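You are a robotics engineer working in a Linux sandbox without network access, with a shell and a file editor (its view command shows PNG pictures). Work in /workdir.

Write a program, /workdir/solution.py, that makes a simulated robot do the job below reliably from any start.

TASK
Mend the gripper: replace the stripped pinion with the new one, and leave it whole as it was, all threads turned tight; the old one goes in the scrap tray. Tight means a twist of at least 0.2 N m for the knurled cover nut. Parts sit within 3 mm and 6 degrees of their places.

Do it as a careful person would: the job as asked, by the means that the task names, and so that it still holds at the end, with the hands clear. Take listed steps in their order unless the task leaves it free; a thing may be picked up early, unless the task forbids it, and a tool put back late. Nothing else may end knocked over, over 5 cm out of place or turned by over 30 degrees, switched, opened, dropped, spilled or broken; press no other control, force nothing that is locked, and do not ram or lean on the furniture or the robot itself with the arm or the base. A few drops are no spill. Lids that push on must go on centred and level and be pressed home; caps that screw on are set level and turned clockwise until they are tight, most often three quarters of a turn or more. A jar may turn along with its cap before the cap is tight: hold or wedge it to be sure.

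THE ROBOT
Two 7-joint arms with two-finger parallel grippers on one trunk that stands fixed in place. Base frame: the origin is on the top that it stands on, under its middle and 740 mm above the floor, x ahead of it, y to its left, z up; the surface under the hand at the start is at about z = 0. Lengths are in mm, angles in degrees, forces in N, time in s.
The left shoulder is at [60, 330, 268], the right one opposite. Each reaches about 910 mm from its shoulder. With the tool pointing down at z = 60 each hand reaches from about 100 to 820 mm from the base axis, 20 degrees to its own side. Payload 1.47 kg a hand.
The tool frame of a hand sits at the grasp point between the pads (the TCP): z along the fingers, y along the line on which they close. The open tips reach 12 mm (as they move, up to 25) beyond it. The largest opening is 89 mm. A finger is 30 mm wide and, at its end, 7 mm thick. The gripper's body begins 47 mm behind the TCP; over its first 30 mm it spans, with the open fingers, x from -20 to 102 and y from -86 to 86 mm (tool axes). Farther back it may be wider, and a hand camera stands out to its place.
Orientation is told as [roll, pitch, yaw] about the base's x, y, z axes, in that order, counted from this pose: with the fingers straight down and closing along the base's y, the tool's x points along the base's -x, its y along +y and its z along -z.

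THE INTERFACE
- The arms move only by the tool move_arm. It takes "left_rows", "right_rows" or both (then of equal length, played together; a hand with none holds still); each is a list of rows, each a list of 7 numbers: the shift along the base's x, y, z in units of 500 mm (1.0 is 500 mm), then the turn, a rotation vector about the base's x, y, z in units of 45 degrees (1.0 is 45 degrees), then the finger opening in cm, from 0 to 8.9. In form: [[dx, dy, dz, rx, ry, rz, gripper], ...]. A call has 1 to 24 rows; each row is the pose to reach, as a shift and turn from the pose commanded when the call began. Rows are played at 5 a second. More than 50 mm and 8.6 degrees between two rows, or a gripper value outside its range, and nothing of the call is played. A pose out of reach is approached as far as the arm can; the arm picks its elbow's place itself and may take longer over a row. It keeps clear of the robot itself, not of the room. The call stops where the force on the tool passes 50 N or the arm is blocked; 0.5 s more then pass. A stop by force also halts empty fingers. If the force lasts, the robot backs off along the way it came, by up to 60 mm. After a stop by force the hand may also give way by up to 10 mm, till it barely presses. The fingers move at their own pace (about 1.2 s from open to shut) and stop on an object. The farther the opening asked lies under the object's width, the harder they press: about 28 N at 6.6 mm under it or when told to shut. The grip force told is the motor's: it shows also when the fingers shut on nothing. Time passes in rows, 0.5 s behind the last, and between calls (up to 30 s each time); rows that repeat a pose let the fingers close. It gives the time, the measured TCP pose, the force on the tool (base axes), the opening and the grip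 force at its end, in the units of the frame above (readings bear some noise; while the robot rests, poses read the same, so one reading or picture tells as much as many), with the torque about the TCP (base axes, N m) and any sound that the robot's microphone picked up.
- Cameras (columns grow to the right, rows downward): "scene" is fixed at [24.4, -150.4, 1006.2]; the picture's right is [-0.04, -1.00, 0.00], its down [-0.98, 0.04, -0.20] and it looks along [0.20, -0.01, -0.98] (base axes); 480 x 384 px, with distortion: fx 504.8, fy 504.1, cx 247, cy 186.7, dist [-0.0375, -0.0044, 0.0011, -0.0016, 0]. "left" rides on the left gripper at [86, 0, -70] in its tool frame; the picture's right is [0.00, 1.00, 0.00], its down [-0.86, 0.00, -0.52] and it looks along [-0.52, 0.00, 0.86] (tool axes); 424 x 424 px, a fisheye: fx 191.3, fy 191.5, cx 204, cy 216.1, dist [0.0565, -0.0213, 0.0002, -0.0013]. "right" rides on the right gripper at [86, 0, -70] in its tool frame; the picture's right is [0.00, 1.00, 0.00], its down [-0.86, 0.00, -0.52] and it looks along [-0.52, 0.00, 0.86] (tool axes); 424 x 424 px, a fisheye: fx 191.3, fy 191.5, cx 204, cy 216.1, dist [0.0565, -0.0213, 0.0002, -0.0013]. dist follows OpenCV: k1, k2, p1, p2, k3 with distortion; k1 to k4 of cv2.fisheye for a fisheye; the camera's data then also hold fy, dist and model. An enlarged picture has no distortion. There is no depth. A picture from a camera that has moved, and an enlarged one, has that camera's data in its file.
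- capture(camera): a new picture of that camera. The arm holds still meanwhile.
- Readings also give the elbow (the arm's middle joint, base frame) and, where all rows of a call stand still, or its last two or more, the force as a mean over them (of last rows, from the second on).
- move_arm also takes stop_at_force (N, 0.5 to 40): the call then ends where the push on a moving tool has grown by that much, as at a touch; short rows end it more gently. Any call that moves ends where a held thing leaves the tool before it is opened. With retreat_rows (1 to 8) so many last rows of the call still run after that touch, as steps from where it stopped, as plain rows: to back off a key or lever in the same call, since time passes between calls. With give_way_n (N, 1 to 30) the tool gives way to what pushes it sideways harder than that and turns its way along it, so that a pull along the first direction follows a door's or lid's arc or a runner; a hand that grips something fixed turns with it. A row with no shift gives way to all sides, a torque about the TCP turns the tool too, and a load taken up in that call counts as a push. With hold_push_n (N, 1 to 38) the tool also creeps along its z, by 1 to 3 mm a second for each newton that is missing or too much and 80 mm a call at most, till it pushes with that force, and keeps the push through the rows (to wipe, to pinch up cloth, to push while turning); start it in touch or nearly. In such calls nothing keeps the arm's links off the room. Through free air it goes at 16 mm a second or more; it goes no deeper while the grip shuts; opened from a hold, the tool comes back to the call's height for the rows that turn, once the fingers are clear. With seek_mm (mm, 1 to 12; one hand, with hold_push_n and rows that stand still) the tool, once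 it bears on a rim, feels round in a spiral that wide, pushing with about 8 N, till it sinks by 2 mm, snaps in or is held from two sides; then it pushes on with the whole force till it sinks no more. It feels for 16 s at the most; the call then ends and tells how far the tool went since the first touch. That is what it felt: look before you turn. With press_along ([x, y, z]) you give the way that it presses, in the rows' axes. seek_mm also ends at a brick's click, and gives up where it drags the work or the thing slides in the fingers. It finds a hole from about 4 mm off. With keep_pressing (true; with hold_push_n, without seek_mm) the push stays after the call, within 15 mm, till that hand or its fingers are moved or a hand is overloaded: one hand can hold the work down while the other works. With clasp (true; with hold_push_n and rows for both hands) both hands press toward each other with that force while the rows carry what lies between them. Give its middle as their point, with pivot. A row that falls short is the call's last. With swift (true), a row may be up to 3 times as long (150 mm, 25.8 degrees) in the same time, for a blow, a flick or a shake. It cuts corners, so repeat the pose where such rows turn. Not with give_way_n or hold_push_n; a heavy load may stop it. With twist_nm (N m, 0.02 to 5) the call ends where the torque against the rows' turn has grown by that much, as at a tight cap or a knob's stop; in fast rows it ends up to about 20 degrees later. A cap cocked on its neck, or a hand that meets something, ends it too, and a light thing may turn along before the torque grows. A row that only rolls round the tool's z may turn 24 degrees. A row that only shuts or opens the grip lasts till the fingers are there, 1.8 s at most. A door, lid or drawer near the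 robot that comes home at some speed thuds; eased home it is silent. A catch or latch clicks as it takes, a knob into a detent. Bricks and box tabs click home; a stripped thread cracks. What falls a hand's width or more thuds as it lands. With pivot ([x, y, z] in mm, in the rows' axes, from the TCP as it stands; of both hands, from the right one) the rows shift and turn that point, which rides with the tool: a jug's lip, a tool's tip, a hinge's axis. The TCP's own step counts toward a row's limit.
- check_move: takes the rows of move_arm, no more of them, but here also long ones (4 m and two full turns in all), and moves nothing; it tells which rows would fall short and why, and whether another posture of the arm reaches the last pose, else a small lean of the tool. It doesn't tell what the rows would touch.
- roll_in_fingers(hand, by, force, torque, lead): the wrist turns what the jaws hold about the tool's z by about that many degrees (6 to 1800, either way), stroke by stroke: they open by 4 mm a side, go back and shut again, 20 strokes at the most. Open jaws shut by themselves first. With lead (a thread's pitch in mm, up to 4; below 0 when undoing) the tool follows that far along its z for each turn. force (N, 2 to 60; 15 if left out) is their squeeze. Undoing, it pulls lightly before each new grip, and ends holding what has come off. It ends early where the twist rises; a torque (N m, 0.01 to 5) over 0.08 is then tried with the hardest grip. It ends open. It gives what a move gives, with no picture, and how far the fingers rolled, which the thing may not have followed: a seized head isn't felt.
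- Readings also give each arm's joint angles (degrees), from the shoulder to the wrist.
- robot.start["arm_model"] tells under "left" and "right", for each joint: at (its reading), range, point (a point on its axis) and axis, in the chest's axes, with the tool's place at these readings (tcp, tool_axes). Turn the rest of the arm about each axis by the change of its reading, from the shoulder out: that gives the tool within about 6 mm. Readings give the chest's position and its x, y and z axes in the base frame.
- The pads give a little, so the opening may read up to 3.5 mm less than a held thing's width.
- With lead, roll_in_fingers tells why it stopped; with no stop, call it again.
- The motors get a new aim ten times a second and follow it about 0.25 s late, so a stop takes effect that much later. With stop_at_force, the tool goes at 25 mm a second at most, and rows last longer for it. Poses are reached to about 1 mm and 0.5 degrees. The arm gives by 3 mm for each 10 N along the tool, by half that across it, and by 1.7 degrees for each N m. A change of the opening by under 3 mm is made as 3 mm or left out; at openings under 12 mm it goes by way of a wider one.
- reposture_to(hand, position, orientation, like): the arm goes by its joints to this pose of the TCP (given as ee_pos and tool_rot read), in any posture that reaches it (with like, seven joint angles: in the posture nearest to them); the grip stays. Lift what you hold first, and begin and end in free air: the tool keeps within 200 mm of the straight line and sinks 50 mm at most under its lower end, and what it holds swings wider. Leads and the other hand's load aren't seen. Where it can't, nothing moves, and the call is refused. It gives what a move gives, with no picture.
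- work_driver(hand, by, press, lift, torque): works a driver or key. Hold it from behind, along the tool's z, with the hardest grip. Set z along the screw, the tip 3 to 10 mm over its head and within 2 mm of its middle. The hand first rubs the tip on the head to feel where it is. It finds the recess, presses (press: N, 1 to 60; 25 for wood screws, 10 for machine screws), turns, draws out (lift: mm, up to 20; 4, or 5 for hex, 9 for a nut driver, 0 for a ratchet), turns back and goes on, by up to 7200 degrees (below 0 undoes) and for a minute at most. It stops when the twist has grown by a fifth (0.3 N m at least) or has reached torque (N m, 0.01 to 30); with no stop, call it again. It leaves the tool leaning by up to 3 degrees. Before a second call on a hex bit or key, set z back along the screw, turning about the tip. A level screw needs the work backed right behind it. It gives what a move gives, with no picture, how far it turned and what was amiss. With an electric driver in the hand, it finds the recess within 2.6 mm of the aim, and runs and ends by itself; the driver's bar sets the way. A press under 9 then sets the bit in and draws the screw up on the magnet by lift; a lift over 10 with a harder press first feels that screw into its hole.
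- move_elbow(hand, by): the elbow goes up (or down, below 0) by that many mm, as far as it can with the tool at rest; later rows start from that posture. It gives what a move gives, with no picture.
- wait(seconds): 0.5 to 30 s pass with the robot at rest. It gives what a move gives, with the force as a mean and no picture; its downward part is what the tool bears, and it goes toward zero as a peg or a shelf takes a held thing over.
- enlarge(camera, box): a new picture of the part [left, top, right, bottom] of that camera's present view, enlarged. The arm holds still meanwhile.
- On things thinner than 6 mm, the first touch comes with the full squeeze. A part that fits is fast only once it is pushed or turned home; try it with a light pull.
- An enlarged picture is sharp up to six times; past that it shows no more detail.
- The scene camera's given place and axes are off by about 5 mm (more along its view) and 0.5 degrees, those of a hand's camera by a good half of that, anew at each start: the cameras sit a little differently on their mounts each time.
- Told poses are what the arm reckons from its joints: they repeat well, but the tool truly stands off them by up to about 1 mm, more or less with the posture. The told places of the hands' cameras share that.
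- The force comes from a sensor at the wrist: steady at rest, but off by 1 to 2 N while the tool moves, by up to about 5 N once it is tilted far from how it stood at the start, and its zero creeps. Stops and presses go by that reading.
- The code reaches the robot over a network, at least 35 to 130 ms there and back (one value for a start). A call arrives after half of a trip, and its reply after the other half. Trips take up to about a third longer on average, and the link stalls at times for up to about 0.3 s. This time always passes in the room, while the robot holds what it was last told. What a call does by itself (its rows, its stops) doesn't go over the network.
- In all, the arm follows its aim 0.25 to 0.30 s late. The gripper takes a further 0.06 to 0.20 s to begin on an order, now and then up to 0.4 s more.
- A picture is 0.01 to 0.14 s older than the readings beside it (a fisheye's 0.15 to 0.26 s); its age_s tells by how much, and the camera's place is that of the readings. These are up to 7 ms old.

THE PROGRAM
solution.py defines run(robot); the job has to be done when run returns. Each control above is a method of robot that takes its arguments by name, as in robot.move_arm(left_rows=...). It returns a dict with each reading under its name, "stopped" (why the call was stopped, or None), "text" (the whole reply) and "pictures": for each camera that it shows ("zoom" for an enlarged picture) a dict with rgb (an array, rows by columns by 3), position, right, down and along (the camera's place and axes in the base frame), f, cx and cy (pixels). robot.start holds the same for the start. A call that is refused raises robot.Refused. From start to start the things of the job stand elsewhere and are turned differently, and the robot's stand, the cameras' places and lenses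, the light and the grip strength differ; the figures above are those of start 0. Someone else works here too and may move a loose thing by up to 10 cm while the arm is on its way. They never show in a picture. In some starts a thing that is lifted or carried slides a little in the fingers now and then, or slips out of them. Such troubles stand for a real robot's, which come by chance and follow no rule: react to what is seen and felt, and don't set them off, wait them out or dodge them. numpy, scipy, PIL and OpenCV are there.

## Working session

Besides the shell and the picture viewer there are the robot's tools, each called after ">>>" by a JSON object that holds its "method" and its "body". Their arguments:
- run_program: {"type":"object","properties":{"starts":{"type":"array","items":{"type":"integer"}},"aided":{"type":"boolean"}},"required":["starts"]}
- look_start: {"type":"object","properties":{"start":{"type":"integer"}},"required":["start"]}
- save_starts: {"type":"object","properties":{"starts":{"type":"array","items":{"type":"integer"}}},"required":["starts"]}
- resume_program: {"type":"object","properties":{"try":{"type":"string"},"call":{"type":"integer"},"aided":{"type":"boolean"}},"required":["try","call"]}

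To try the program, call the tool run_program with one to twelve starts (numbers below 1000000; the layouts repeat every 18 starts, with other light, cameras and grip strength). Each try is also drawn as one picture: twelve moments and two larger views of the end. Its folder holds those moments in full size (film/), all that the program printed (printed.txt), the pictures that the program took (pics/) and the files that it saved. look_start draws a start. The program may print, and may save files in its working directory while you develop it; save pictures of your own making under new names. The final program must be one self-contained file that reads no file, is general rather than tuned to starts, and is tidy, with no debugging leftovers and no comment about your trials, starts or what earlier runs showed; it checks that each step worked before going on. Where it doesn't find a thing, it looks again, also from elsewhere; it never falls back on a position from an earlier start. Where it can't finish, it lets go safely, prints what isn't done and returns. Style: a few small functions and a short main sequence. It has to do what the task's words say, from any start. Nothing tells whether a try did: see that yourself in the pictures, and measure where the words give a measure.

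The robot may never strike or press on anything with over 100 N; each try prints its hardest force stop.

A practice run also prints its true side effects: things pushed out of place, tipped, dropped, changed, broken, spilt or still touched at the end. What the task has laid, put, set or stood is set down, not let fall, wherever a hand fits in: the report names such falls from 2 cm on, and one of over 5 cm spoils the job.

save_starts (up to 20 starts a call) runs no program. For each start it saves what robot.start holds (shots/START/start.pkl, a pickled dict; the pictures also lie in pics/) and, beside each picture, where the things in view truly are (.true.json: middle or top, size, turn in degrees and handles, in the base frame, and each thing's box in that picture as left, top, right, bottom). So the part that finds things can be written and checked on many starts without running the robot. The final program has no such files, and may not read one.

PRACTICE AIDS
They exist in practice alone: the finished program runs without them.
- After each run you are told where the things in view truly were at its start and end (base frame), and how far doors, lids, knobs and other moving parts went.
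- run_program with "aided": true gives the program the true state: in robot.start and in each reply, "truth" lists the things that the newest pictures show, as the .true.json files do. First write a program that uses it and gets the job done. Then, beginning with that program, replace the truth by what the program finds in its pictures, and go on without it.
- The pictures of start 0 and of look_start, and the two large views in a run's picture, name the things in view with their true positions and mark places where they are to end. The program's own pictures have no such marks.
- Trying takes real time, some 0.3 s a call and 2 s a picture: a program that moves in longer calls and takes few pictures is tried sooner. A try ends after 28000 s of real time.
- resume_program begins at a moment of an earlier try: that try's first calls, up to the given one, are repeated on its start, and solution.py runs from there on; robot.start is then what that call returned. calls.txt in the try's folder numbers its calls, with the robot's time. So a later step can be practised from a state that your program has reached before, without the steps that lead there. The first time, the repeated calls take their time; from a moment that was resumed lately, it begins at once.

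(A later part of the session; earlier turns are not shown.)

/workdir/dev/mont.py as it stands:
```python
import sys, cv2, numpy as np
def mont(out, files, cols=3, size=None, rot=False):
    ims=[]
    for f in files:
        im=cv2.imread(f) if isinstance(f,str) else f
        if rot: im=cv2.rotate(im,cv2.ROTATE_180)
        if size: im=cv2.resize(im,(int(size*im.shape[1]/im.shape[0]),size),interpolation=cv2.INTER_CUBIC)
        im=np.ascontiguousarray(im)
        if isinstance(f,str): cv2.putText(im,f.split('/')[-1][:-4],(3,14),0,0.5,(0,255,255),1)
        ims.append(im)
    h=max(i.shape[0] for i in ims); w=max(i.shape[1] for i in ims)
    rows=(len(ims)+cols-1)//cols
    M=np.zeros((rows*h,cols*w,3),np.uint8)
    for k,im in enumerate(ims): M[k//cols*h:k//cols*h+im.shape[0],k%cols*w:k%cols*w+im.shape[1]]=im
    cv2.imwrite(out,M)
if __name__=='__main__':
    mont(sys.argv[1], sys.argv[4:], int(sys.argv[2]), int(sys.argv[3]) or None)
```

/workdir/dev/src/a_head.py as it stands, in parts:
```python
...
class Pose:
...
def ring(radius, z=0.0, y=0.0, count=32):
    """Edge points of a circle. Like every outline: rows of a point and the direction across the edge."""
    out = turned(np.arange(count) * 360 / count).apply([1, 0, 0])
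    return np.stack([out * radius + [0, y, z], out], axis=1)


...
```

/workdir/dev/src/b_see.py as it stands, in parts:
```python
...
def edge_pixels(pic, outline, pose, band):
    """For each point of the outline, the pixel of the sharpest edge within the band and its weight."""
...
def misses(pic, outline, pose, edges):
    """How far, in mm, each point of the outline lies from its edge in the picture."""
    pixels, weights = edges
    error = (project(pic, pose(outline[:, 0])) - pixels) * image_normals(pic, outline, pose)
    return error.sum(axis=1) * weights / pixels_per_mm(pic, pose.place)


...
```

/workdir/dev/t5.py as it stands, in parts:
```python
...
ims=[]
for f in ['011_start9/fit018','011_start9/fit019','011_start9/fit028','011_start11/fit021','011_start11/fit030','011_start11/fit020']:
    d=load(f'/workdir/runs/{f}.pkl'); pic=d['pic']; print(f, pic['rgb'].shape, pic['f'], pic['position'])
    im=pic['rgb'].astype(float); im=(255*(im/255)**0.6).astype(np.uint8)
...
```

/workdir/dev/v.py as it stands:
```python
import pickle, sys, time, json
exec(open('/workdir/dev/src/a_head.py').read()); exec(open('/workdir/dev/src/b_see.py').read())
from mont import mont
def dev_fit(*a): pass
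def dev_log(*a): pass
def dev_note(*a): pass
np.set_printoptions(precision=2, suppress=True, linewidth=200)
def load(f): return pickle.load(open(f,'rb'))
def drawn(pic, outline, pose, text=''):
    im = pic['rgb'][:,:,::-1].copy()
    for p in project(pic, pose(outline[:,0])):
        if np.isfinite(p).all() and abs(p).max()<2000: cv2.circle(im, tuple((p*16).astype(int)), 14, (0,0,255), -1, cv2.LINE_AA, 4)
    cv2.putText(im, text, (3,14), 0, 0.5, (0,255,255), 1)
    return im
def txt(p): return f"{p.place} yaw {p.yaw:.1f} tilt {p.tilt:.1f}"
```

View /workdir/dev/m1.png

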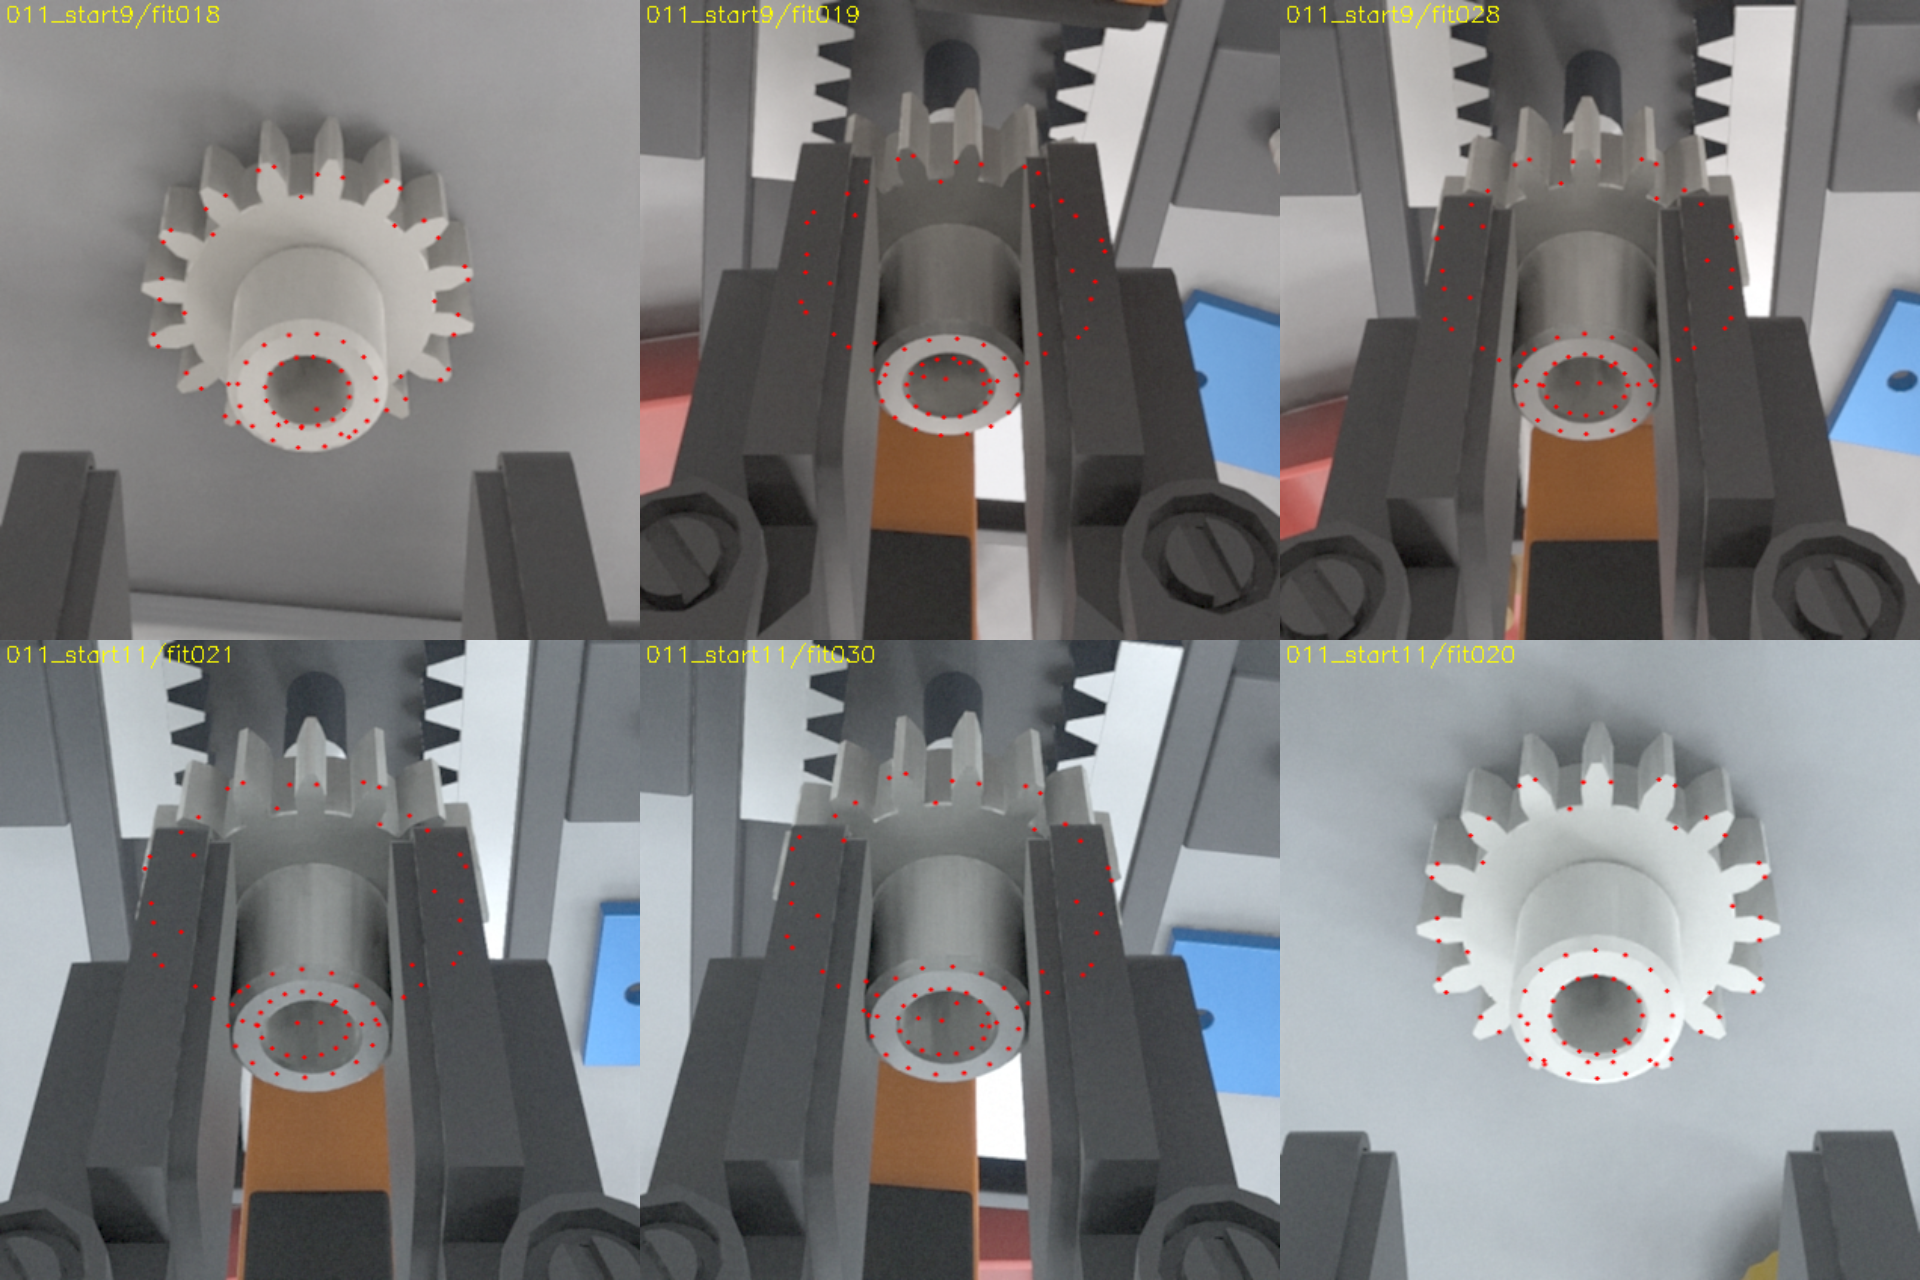

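```bash
cd /workdir/dev; cat > t6.py <<'EOF'
from v import *
def P(t): return Pose(np.array(t[0]), Rotation.from_quat(t[1]))
def radii(pic, pose, rs, z=0.0):
    out=[]
    for r in rs:
        x=np.array([0,0,r],float)
        for band in (1.0,0.6,0.4):
            p=Pose(pose.place+[x[0],x[1],0],pose.turn); e=edge_pixels(pic, ring(x[2],z,count=64), p, band)
            x=least_squares(lambda x: np.arcsinh(misses(pic, ring(x[2],z,count=64), Pose(pose.place+[x[0],x[1],0],pose.turn), e)/0.05), x).x
        out.append(x)
    return out
for f in ['011_start9/fit019','011_start9/fit028','011_start11/fit021','011_start11/fit030','011_start11/fit039']:
    d=load(f'/workdir/runs/{f}.pkl'); pic=d['pic']; g=P(d['guess']); m=P(d['pose'])
    ray=m.place-pic['position']; p=Pose(m.place+ray*(g.place[2]-m.place[2])/ray[2], g.turn)
    print(f, 'shift', p.place-g.place, radii(pic,p,(4.3,7.2)))
for f in ['011_start9/fit018','011_start9/fit017','011_start11/fit020','011_start11/fit029','011_start9/fit015','011_start11/fit015']:
    d=load(f'/workdir/runs/{f}.pkl'); pic=d['pic']; p=P(d['pose'])
    print(f, radii(pic,p,(4.3,7.2)), radii(pic,p,(8,),-0.7))
print('nuts, cover in hand')
import glob
for f in sorted(glob.glob('/workdir/runs/011_start*/fit*.pkl')):
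    d=load(f)
    if d['kind'] in ('nut','cover') and d['options']['depth']==8: print(f[-22:], d['kind'], P(d['pose']).place-P(d['guess']).place)
EOF
python3 t6.py
python3 - <<'EOF'
import sys; sys.path.insert(0,'/workdir/dev')
import cv2, pickle, numpy as np
ims=[]
for f in ['011_start9/fit028','011_start11/fit030']:
    d=pickle.load(open(f'/workdir/runs/{f}.pkl','rb')); im=d['pic']['rgb'][:,:,::-1].astype(float)
    im=(255*np.clip(im/170,0,1)**0.7).astype(np.uint8)
    ims.append(cv2.resize(im[30:330,70:350],None,fx=3,fy=3,interpolation=cv2.INTER_CUBIC))
cv2.imwrite('/workdir/dev/m1.png',np.hstack(ims))
EOF
```

```text
011_start9/fit019 shift [-0.01 -0.25  0.  ] [array([ 0.01, -0.05,  4.59]), array([ 0.01, -0.05,  7.21])]
011_start9/fit028 shift [0.06 0.85 0.  ] [array([-0.02, -0.04,  4.58]), array([ 0.01, -0.03,  7.21])]
011_start11/fit021 shift [-0.75  1.75  0.  ] [array([ 0.08, -0.07,  4.75]), array([ 0.06, -0.05,  7.36])]
011_start11/fit030 shift [-0.41  0.75  0.  ] [array([0.01, 0.  , 4.68]), array([ 0.01, -0.02,  7.26])]
011_start11/fit039 shift [-0.84  0.93  0.  ] [array([ 0.03, -0.02,  4.7 ]), array([ 0.02, -0.03,  7.28])]
011_start9/fit018 [array([-0.01, -0.18,  4.19]), array([-0.01,  0.36,  7.2 ])] [array([ 0.02, -0.09,  8.11])]
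011_start9/fit017 [array([-0.08, -0.12,  4.11]), array([-0.47,  0.09,  7.46])] [array([-0.03, -0.11,  8.06])]
011_start11/fit020 [array([-0.01, -0.11,  4.2 ]), array([-0.2 ,  0.33,  7.27])] [array([ 0.  , -0.05,  8.13])]
011_start11/fit029 [array([-0.02, -0.11,  4.2 ]), array([-0.11,  0.36,  7.25])] [array([-0.01, -0.06,  8.12])]
011_start9/fit015 [array([-0.01,  0.02,  4.2 ]), array([0.16, 0.37, 8.04])] [array([-0.03, -0.06,  8.09])]
011_start11/fit015 [array([ 0.03, -0.02,  4.22]), array([-0.07,  0.43,  7.21])] [array([-0.01,  0.07,  8.1 ])]
nuts, cover in hand
/011_start9/fit062.pkl cover [-0.46  0.35  0.05]
/011_start9/fit066.pkl nut [-1.02 -0.39 -0.48]
```

View /workdir/dev/m1.png

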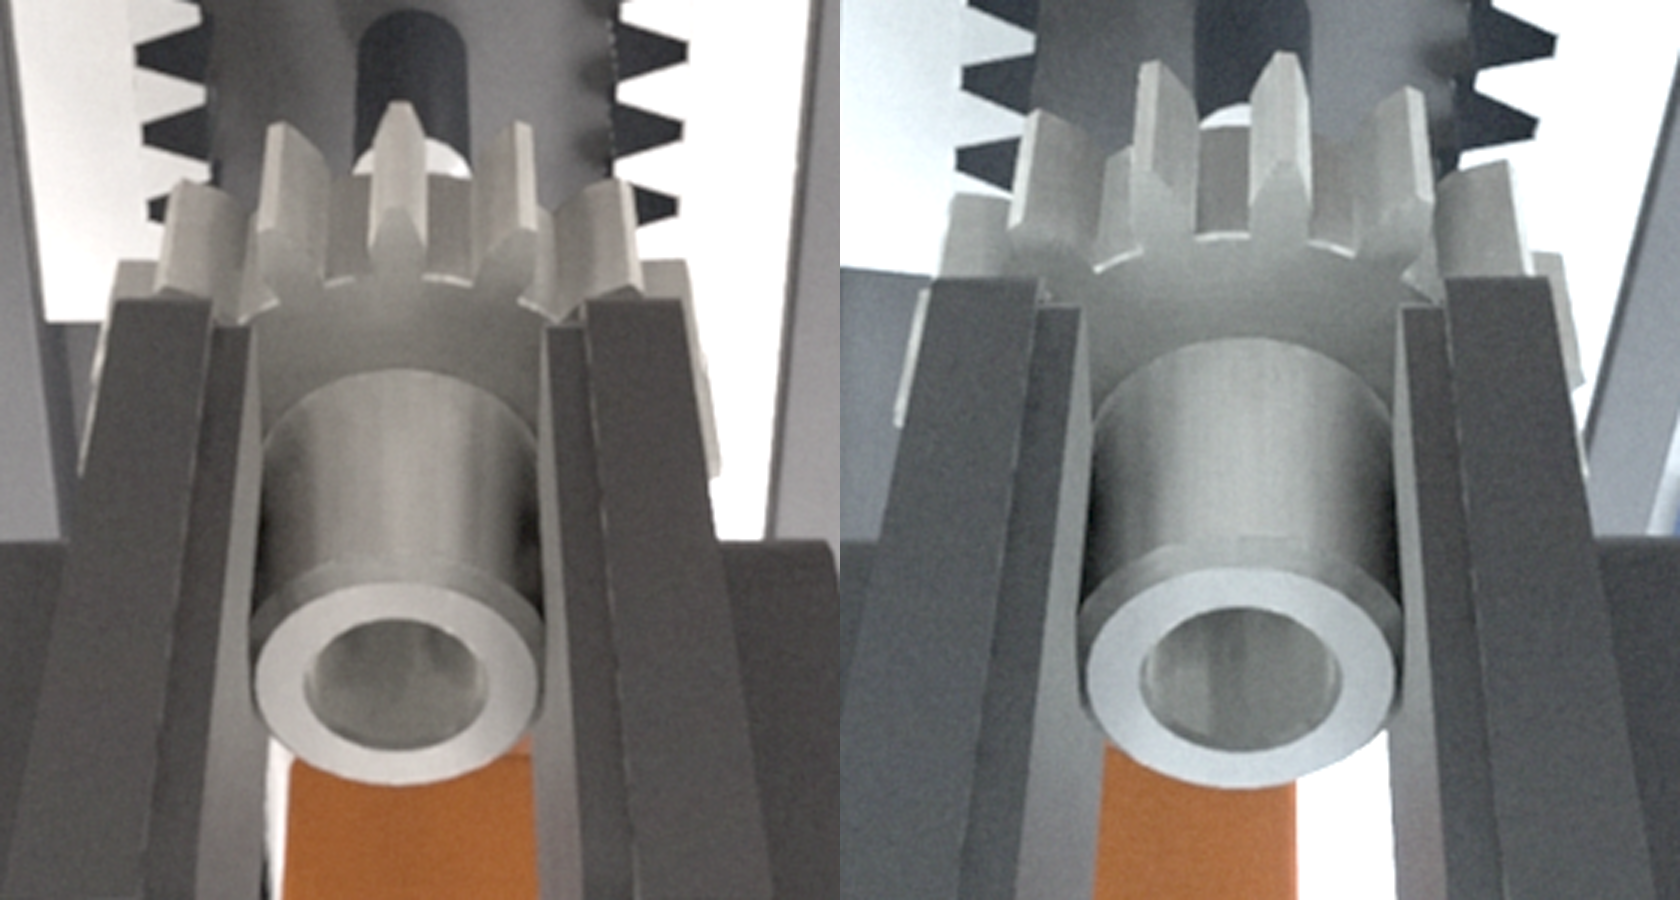

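```bash
cd /workdir; grep -n -B12 -A6 "blocked" runs/011_start13/log.txt | cut -c1-250 | head -60; ls runs/011_start13/film; cat runs/011_start13/printed.txt | head; python3 dev/mont.py dev/m1.png 3 620 shots/13/pics/000_scene.png shots/10/pics/000_scene.png shots/13/pics/000_left.png shots/13/pics/000_right.png shots/10/pics/000_left.png shots/10/pics/000_right.png
```

```text
297-  [l play 2 ] t=586.2 [306.2 -88.5 158.2 142.3] r=[-0.2, 0.1] w=26.0 F=[0.0, 0.0, -0.5] T=[0.0, -0.01, -0.01] j3=20.7 j7=24.7
298-FIT fit042 new pinion guess [307.35 -88.26  96.  ] 134.87 -> [307.57 -88.67  97.26] 136.44 score 0.68
299-==== STEP fit_cover
300-  [l play 24 ] t=594.1 [317.2 197.8 200.3 290.4] r=[0.0, 0.2] w=36.0 F=[-0.4, -0.3, -0.5] T=[0.04, -0.07, -0.01] j3=13.5 j7=129.8
301-  [l play 1 ] t=594.9 [313.5 209.6 199.7 296.4] r=[-0.2, 0.0] w=36.0 F=[-0.3, 0.0, -0.4] T=[0.0, -0.05, 0.0] j3=13.3 j7=133.5
302-FIT fit043 cover guess [313.35 208.74  20.  ] 116.57 -> [328.42 215.3   20.  ] 121.33 score 0.16
303-  [l play 9 ] t=600.0 [287.4 189.9 199.8 299.6] r=[0.4, -0.1] w=36.0 F=[-0.3, 0.1, -0.3] T=[-0.01, -0.05, -0.01] j3=17.1 j7=139.9
304-FIT fit044 cover guess [287.18 190.78  20.  ] 119.74 -> [288.39 191.1   20.  ] 120.25 score 0.7
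305-  [l play 11 ] t=604.4 [287.9 192.   82.6 300.2] r=[-0.4, 0.1] w=36.0 F=[-0.2, 0.1, -0.3] T=[-0.01, -0.03, 0.0] j3=22.6 j7=139.4
306-FIT fit045 cover guess [288.39 191.1   20.  ] 120.25 -> [290.78 186.27  20.  ] 114.81 score 0.03
307-  [l play 24 ] t=611.2 [288.2 191.6 379.5 194. ] r=[-0.4, -0.1] w=36.0 F=[-0.4, -0.5, -0.5] T=[0.06, -0.06, 0.0] j3=-5.7 j7=50.2
308-  [l play 24 ] t=616.6 [288.5 190.5 380.2  43.8] r=[-0.4, 0.3] w=36.0 F=[0.0, 0.0, -0.5] T=[0.0, 0.02, 0.0] j3=-29.5 j7=-74.5
309:  [l play 7 ] t=618.8 [287.8 193.  379.   38. ] r=[-0.1, -0.4] w=36.0 F=[-0.1, -0.3, -0.5] T=[0.04, -0.02, 0.0] j3=-28.2 j7=-82.0 the left forearm leant on something, up to 67 N hardest press of base, trunk or arm so far: 66 N stops so far: 1 sto
310-Traceback (most recent call last):
311-  File "solution.py", line 1064, in run
312-    steps[0](bench)
313-    ~~~~~~~~^^^^^^^
314-  File "solution.py", line 1027, in fit_cover
315-    put_on(bench, bench.cover)
--
330-    travel(bench, hand, [stop for stop in stops if abs(hand.winding(stop)) < WRIST])
331-    ~~~~~~^^^^^^^^^^^^^^^^^^^^^^^^^^^^^^^^^^^^^^^^^^^^^^^^^^^^^^^^^^^^^^^^^^^^^^^^^^
332-  File "solution.py", line 643, in travel
333-    hand.follow(*route, raised(goal, hover))
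334-    ~~~~~~~~~~~^^^^^^^^^^^^^^^^^^^^^^^^^^^^^
335-  File "solution.py", line 497, in follow
336-    return any(self.play(path[k:k + 24], **guards) for k in range(0, len(path), 24))
337-  File "solution.py", line 497, in <genexpr>
338-    return any(self.play(path[k:k + 24], **guards) for k in range(0, len(path), 24))
339-               ~~~~~~~~~^^^^^^^^^^^^^^^^^^^^^^^^^^
340-  File "solution.py", line 492, in play
341-    raise Trouble(f"the {self.side} arm was held up: {reply['stopped'] or 'out of reach'}")
342:<run_path>.Trouble: the left arm was held up: stopped in row 3 (left hand): the arm was blocked (forearm on something outside); the commanded pose is now the measured one
343-
344-  [l play 9 ] t=622.4 [192.3 106.7 399.5  45. ] r=[-0.2, 0.0] w=36.0 F=[-0.3, 0.6, 0.4] T=[-0.07, -0.02, -0.02] j3=-14.4 j7=-62.4 hardest press of base, trunk or arm so far: 66 N stops so far: 1
00_0s.png
01_27s.png
02_63s.png
03_85s.png
04_106s.png
05_150s.png
06_191s.png
07_266s.png
08_329s.png
09_412s.png
10_573s.png
11_622s.png
Stopped: the left arm was held up: stopped in row 3 (left hand): the arm was blocked (forearm on something outside); the commanded pose is now the measured one. Not done: fit cover, fit nuts, check gearbox
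end t 622.4
```

View /workdir/dev/m1.png

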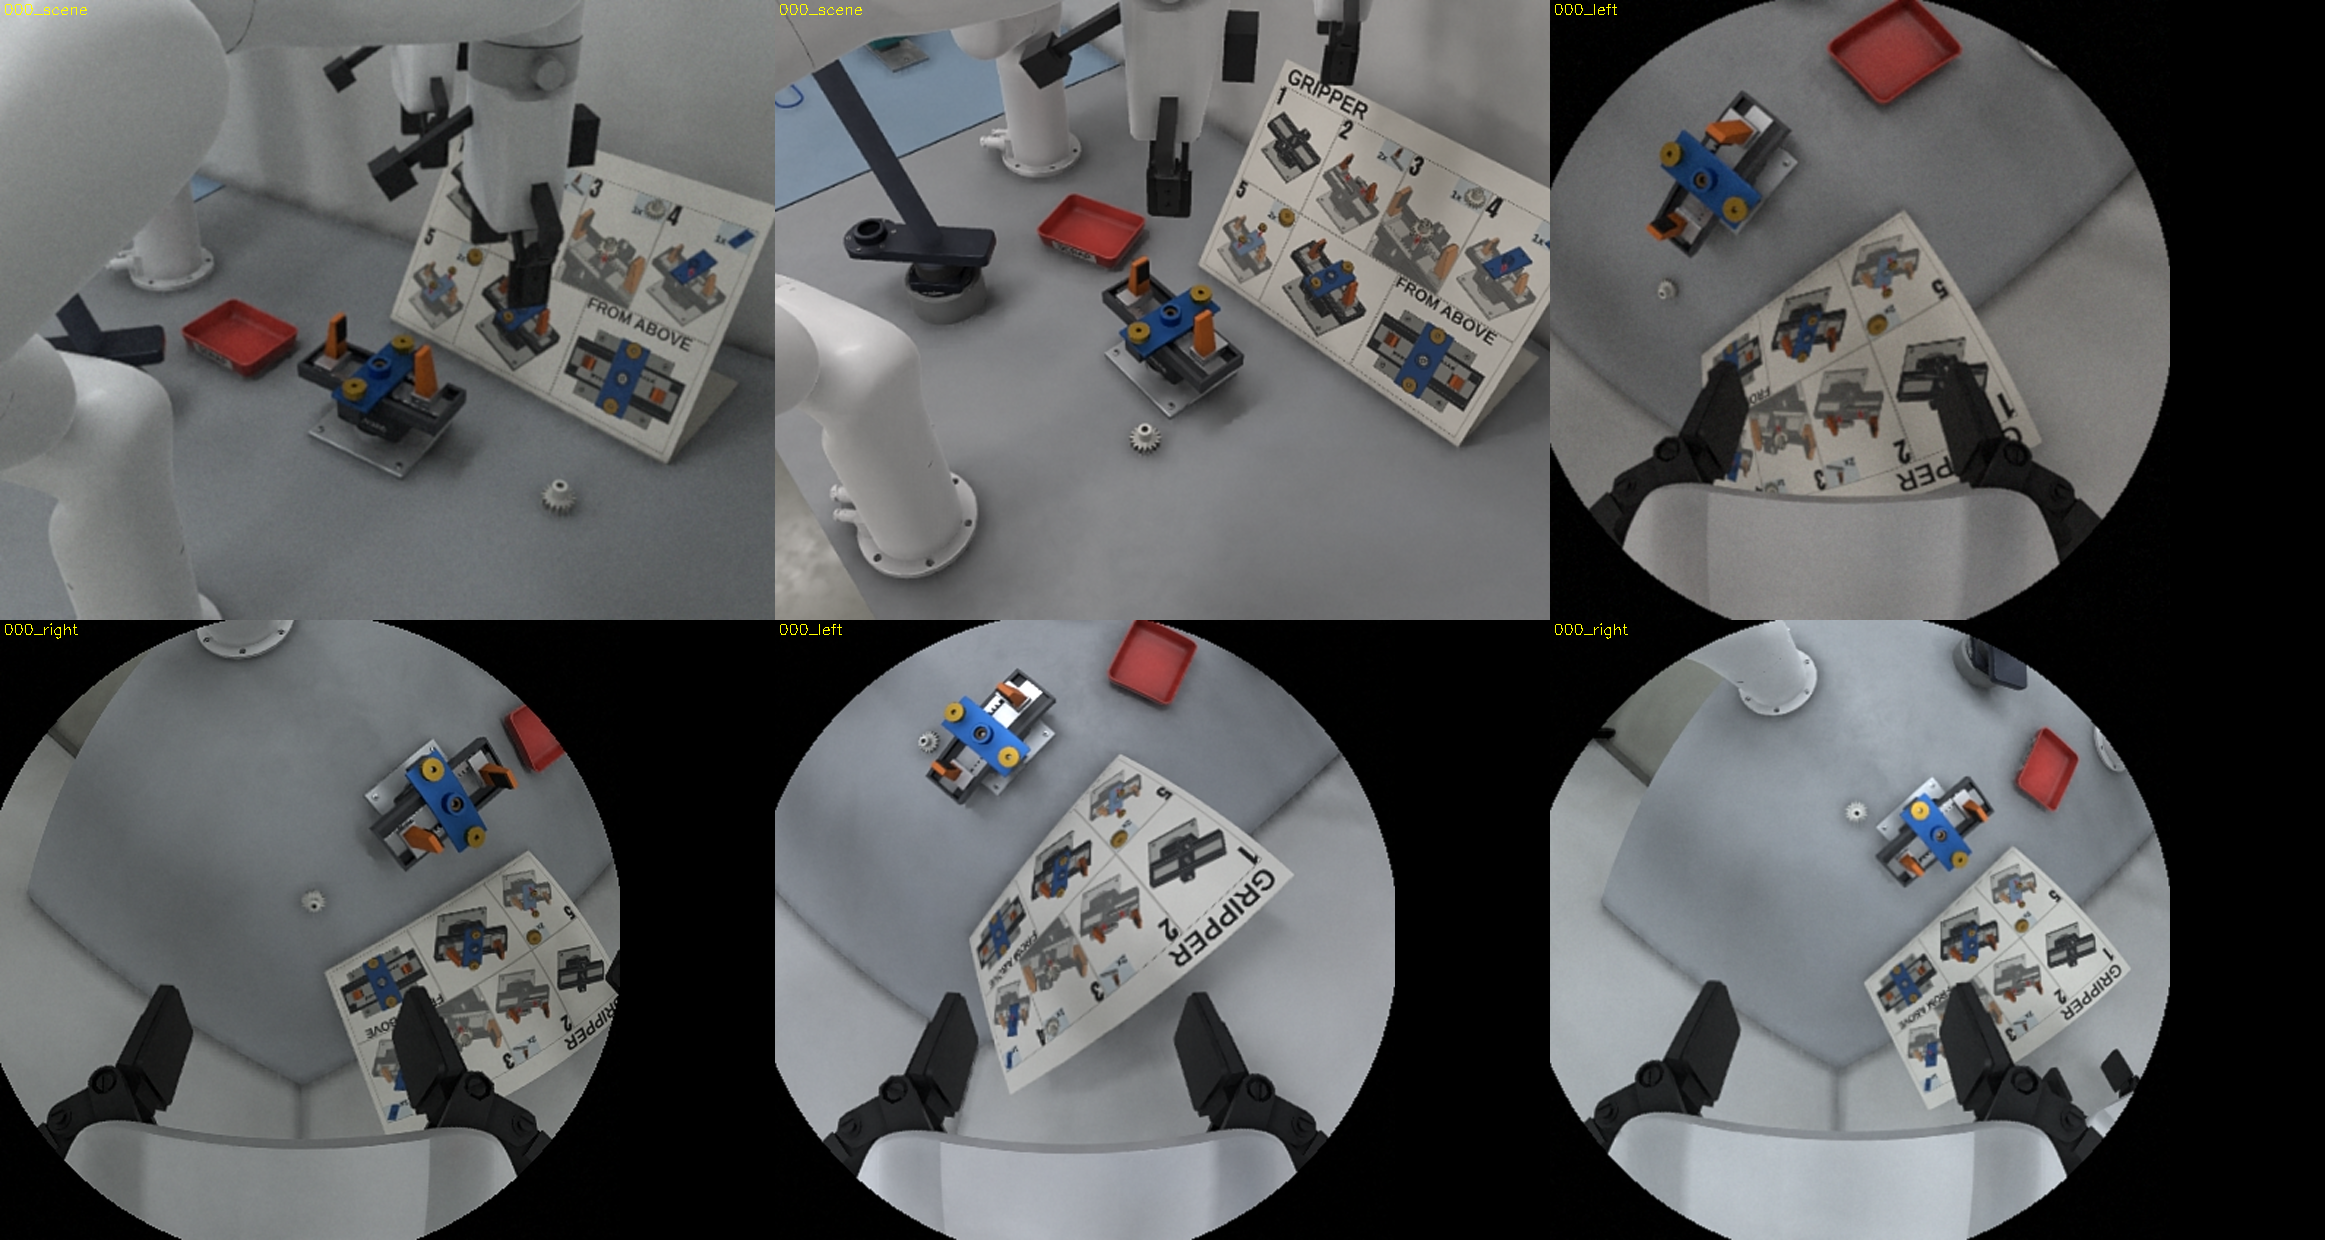

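View /workdir/runs/011_start13/film.png

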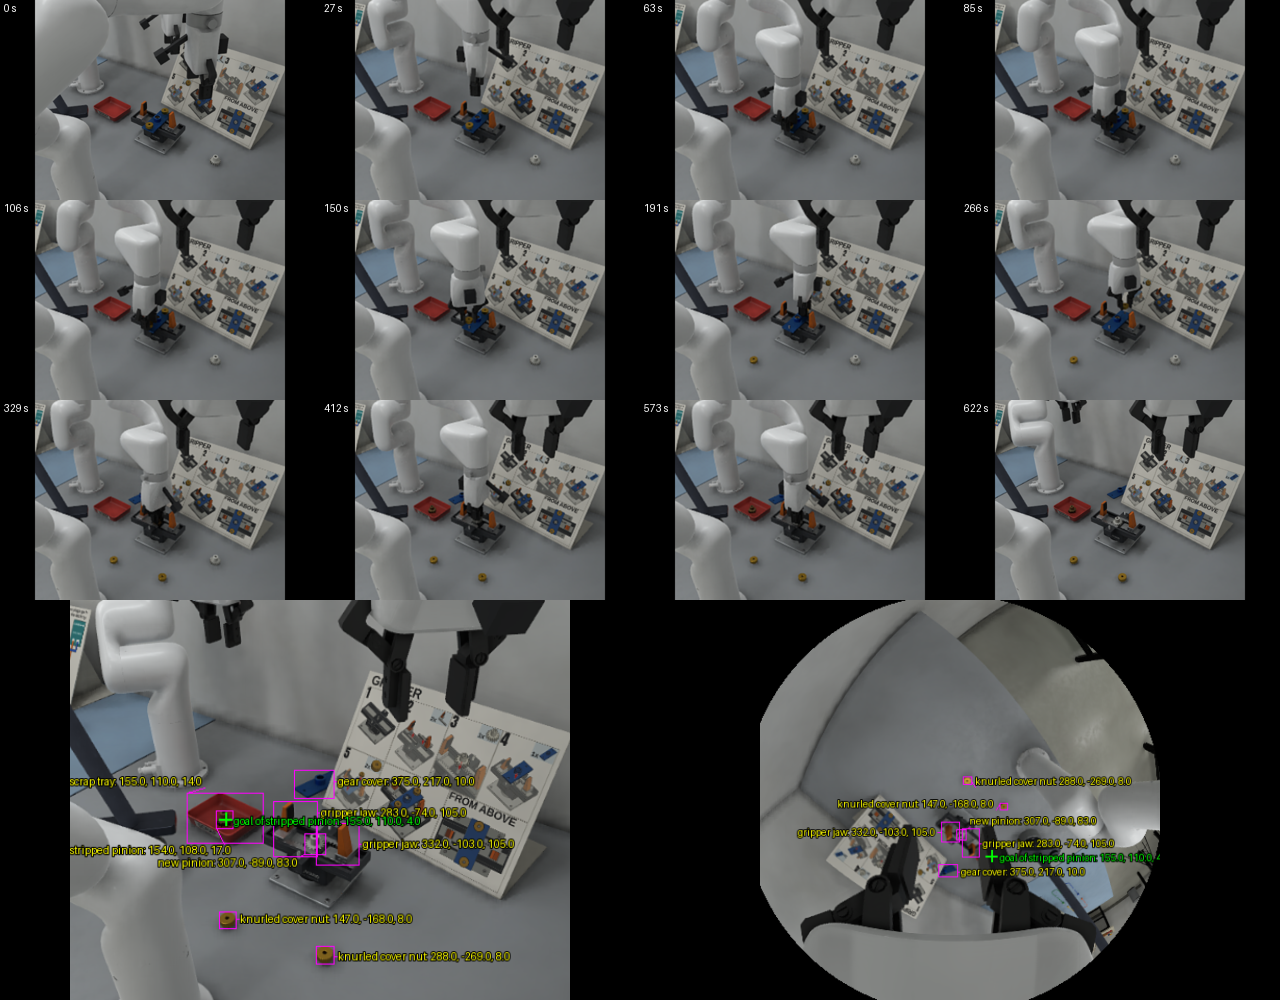

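```bash
cd /workdir; n=$(grep -n "STEP fit_cover" runs/011_start9/log.txt | cut -d: -f1); sed -n "$n,$((n+52))p" runs/011_start9/log.txt | cut -c1-170; grep -h "SEAT" runs/011_start13/log.txt | tail -3
```

```text
==== STEP fit_cover
  [l play 9 ] t=675.5 [115.2 120.  199.8  75.1] r=[-0.1, 0.2] w=36.0 F=[0.3, 0.2, 0.0] T=[0.0, 0.06, -0.04] j3=19.5 j7=-46.6
FIT fit060 cover guess [115.38 119.86  20.  ] 75.26 -> [131.96 111.43  20.  ] 75.23 score 0.3
  [l play 11 ] t=679.9 [132.2 111.3  82.   75.2] r=[0.0, 0.1] w=36.0 F=[-0.1, 0.1, 0.1] T=[0.01, -0.01, -0.03] j3=26.1 j7=-49.1
FIT fit061 cover guess [131.96 111.43  20.  ] 75.23 -> [135.03 109.9   20.  ] 74.96 score 0.67
  [l play 1 ] t=682.1 [135.1 109.6  61.8  75.2] r=[0.0, 0.0] w=36.0 F=[0.4, 0.2, 0.2] T=[-0.02, 0.07, -0.03] j3=27.3 j7=-49.5
  [l play 8 {'stop_at_force': 6}] t=684.3 [134.2 110.2  32.   74.7] r=[0.0, 0.0] w=36.0 F=[0.0, 0.3, 0.4] T=[-0.03, 0.0, -0.03] j3=29.0 j7=-49.9
  [l shut] t=685.5 [134.1 110.3  32.   74.7] r=[0.0, 0.0] w=26.0 F=[0.0, 0.5, 0.4] T=[-0.04, 0.02, -0.02] j3=29.0 j7=-49.8
  [l play 7 {'stop_at_force': 12}] t=687.5 [134.9 110.1  57.3  74.7] r=[0.0, 0.0] w=26.0 F=[0.3, 0.2, -0.7] T=[-0.01, 0.05, -0.05] j3=27.2 j7=-49.9
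  [l play 14 ] t=691.1 [255.1 -29.8 144.3  89.7] r=[-0.2, -0.1] w=26.0 F=[-0.1, 0.4, -0.3] T=[-0.05, 0.01, -0.04] j3=28.0 j7=-31.1
FIT fit062 cover guess [255.14 -29.92 132.3 ] 89.96 -> [254.68 -29.57 132.35] 90.03 score 0.73
HOLD [ -0.14  -0.   -12.  ] 0.26 -> [ -0.31   0.14 -11.85] 0.33
  [l play 1 ] t=693.5 [255.1 -29.4 135.7  89.7] r=[0.2, 0.2] w=26.0 F=[0.1, 0.3, -0.4] T=[-0.02, 0.03, -0.04] j3=27.9 j7=-31.4
  [l play 1 ] t=694.3 [255.  -29.7 130.2  89.2] r=[-0.1, -0.2] w=26.0 F=[0.0, 0.0, -0.6] T=[0.02, 0.01, -0.02] j3=28.2 j7=-30.8
  [l play 18 {'stop_at_force': 5}] t=698.5 [255.5 -30.4 112.6  89.7] r=[0.1, 0.2] w=26.0 F=[0.1, 0.4, 0.4] T=[-0.01, -0.02, -0.04] j3=28.2 j7=-29.7 stopped in row 18 (lef
SEAT cover (0, 0, 0) touched True off [ 0.35 -0.68 -0.25  0.1 ]
  [l play 2 ] t=701.6 [255.4 -30.  162.6  89.7] r=[-0.2, -0.2] w=36.3 F=[0.1, 0.3, -0.1] T=[-0.01, 0.01, -0.05] j3=27.8 j7=-31.8
FIT fit063 cover guess [255.01 -29.93 101.  ] 89.93 -> [255.47 -30.52 100.74] 89.92 score 0.61
==== STEP fit_nuts
  [l play 9 ] t=705.6 [ 114.8 -149.3  200.3   90.2] r=[-0.2, 0.2] w=36.3 F=[0.2, 0.3, 0.3] T=[-0.03, 0.04, -0.03] j3=40.6 j7=-3.2
FIT fit064 nut guess [ 115.14 -149.76   15.  ] 105.1 -> [ 115.49 -149.35   15.  ] 105.1 score 0.69
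  [l play 11 ] t=709.8 [ 115.5 -149.9   79.5   90.2] r=[0.2, 0.0] w=36.3 F=[0.0, 0.3, 0.4] T=[-0.03, 0.02, -0.03] j3=36.6 j7=5.3
FIT fit065 nut guess [ 115.49 -149.35   15.  ] 105.1 -> [ 115.4 -149.7   15. ] 105.1 score 0.64
  [l play 1 ] t=711.9 [ 114.9 -149.8   59.6   90.2] r=[0.2, 0.0] w=36.3 F=[0.0, 0.3, 0.1] T=[-0.02, 0.01, -0.03] j3=35.1 j7=7.0
  [l play 8 {'stop_at_force': 6}] t=714.1 [ 116.  -149.8   28.9   90.2] r=[-0.5, -0.2] w=36.3 F=[-0.1, 0.2, 0.5] T=[-0.02, -0.01, -0.03] j3=31.9 j7=10.7
  [l shut] t=715.3 [ 115.8 -149.7   29.    89.7] r=[-0.4, -0.2] w=26.0 F=[0.0, 0.3, 0.6] T=[-0.01, 0.01, -0.03] j3=32.0 j7=10.2
  [l play 4 {'stop_at_force': 12}] t=716.7 [ 115.9 -149.2   41.8   89.7] r=[0.2, 0.0] w=26.0 F=[0.0, 0.3, -0.4] T=[-0.03, 0.01, -0.05] j3=33.7 j7=8.1
  [l play 19 ] t=721.3 [208.3 -29.9 140.6 165.3] r=[0.2, 0.1] w=26.0 F=[0.0, 0.1, -0.1] T=[0.0, 0.01, -0.04] j3=32.1 j7=47.3
FIT fit066 nut guess [208.36 -29.97 126.6 ] 165.3 -> [207.34 -30.35 126.12] 165.3 score 0.54
HOLD [ -0.05   0.   -14.  ] 0.0 -> [  0.72   0.29 -14.38] 0.2
  [l play 1 ] t=723.4 [208.8 -29.8 132.4 165.2] r=[0.2, 0.1] w=26.0 F=[0.1, 0.3, 0.0] T=[-0.02, 0.02, -0.02] j3=32.4 j7=47.6
  [l play 1 ] t=724.2 [208.9 -29.9 127.  164.6] r=[-0.5, -0.2] w=26.0 F=[0.1, 0.2, -0.1] T=[-0.03, 0.02, -0.03] j3=32.7 j7=48.0
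  [l play 9 {'stop_at_force': 5}] t=726.2 [208.6 -30.  122.4 164.6] r=[0.2, 0.1] w=26.0 F=[-0.6, 0.5, -0.1] T=[-0.02, 0.02, -0.03] j3=32.7 j7=47.9 stopped in row 7 (left 
SEAT nut (0, 0, 0) touched True off [ 0.22 -0.52  1.42 -0.2 ]
  [l play 5 ] t=730.3 [208.9 -29.6 122.5 267.6] r=[0.3, 0.1] w=35.6 F=[0.0, 0.1, 0.2] T=[0.0, 0.0, -0.04] j3=42.0 j7=149.6
  [l play 1 ] t=731.1 [208.3 -30.6 121.7 267.6] r=[0.3, 0.1] w=35.6 F=[-0.1, 0.5, 0.4] T=[-0.05, -0.01, -0.02] j3=42.2 j7=149.9
  [l shut] t=732.4 [207.9 -30.3 121.8 267.5] r=[-0.1, -0.2] w=25.7 F=[0.0, 0.2, 0.3] T=[-0.02, 0.0, -0.03] j3=41.9 j7=149.1
  [l play 1 ] t=733.2 [207.8 -30.4 121.8 267.5] r=[0.1, 0.3] w=25.7 F=[-0.6, 1.0, 3.2] T=[-0.02, 0.05, -0.04] j3=42.2 j7=149.8
  [l play 14 {'twist_nm': 0.12}] t=736.6 [208.1 -30.3 120.9 -42.5] r=[0.0, 0.0] w=25.7 F=[0.0, 0.1, 0.1] T=[0.0, -0.01, -0.03] j3=19.6 j7=-157.2
TURNS 0.86 twist 0.01
  [l play 14 ] t=741.4 [207.5 -29.7 120.8 267.7] r=[0.1, 0.2] w=35.6 F=[-0.1, 0.2, 0.3] T=[-0.03, -0.01, -0.04] j3=43.1 j7=149.7
  [l play 1 ] t=742.2 [208.7 -30.6 120.6 267.4] r=[0.0, 0.2] w=35.6 F=[0.0, 0.3, 0.1] T=[-0.02, 0.0, -0.03] j3=43.1 j7=149.5
  [l shut] t=744.2 [207.9 -30.9 120.8 267.3] r=[-0.1, -0.1] w=26.0 F=[-2.0, -1.2, 0.3] T=[-0.06, -0.01, -0.01] j3=42.9 j7=148.9
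  [l play 1 ] t=745.1 [207.9 -30.9 120.8 267.3] r=[-0.1, -0.1] w=26.0 F=[-2.5, -0.1, 2.3] T=[-0.07, 0.0, 0.0] j3=42.9 j7=149.0
  [l play 14 {'twist_nm': 0.12}] t=748.5 [208.2 -30.5 119.7 -42.5] r=[0.2, 0.0] w=26.0 F=[-0.3, 0.1, 0.3] T=[0.02, 0.0, -0.03] j3=21.0 j7=-157.0
TURNS 1.72 twist -0.03
  [l play 14 ] t=753.0 [208.4 -30.2 119.7 267.5] r=[0.2, -0.1] w=35.6 F=[0.0, 0.1, 0.2] T=[0.0, 0.0, -0.03] j3=43.8 j7=149.4
  [l play 1 ] t=753.8 [207.7 -29.7 119.7 267.3] r=[-0.2, 0.2] w=35.6 F=[0.2, 0.1, 0.1] T=[-0.01, 0.04, -0.03] j3=43.7 j7=149.0
  [l shut] t=755.7 [207.9 -29.8 119.8 267.3] r=[-0.2, 0.2] w=26.0 F=[0.2, 0.1, 0.3] T=[0.0, 0.03, -0.04] j3=43.7 j7=149.0
  [l play 1 ] t=756.5 [207.9 -29.8 119.8 267.3] r=[-0.2, 0.2] w=26.0 F=[-0.5, 1.2, 3.0] T=[0.03, 0.04, -0.03] j3=43.7 j7=149.0
  [l play 14 {'twist_nm': 0.12}] t=760.7 [207.8 -29.7 119.2 -42.7] r=[0.1, 0.1] w=26.0 F=[-0.2, 0.3, 0.3] T=[0.04, -0.04, -0.01] j3=21.2 j7=-157.3
TURNS 2.58 twist 0.02
  [l play 14 ] t=765.3 [208.2 -29.9 118.8 267.5] r=[0.2, -0.1] w=35.6 F=[0.0, -0.1, 0.3] T=[0.02, -0.01, -0.02] j3=44.2 j7=149.2
SEAT new pinion (0, -1, -8) touched True off [-0.61 -0.21 17.86  0.25]
SEAT new pinion (0, 0, 0) touched True off [ 1.77 -0.95  2.68 -0.07]
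SEAT new pinion (0, 0, 0) touched True off [ 0.6  -0.02  1.39 -0.23]
```

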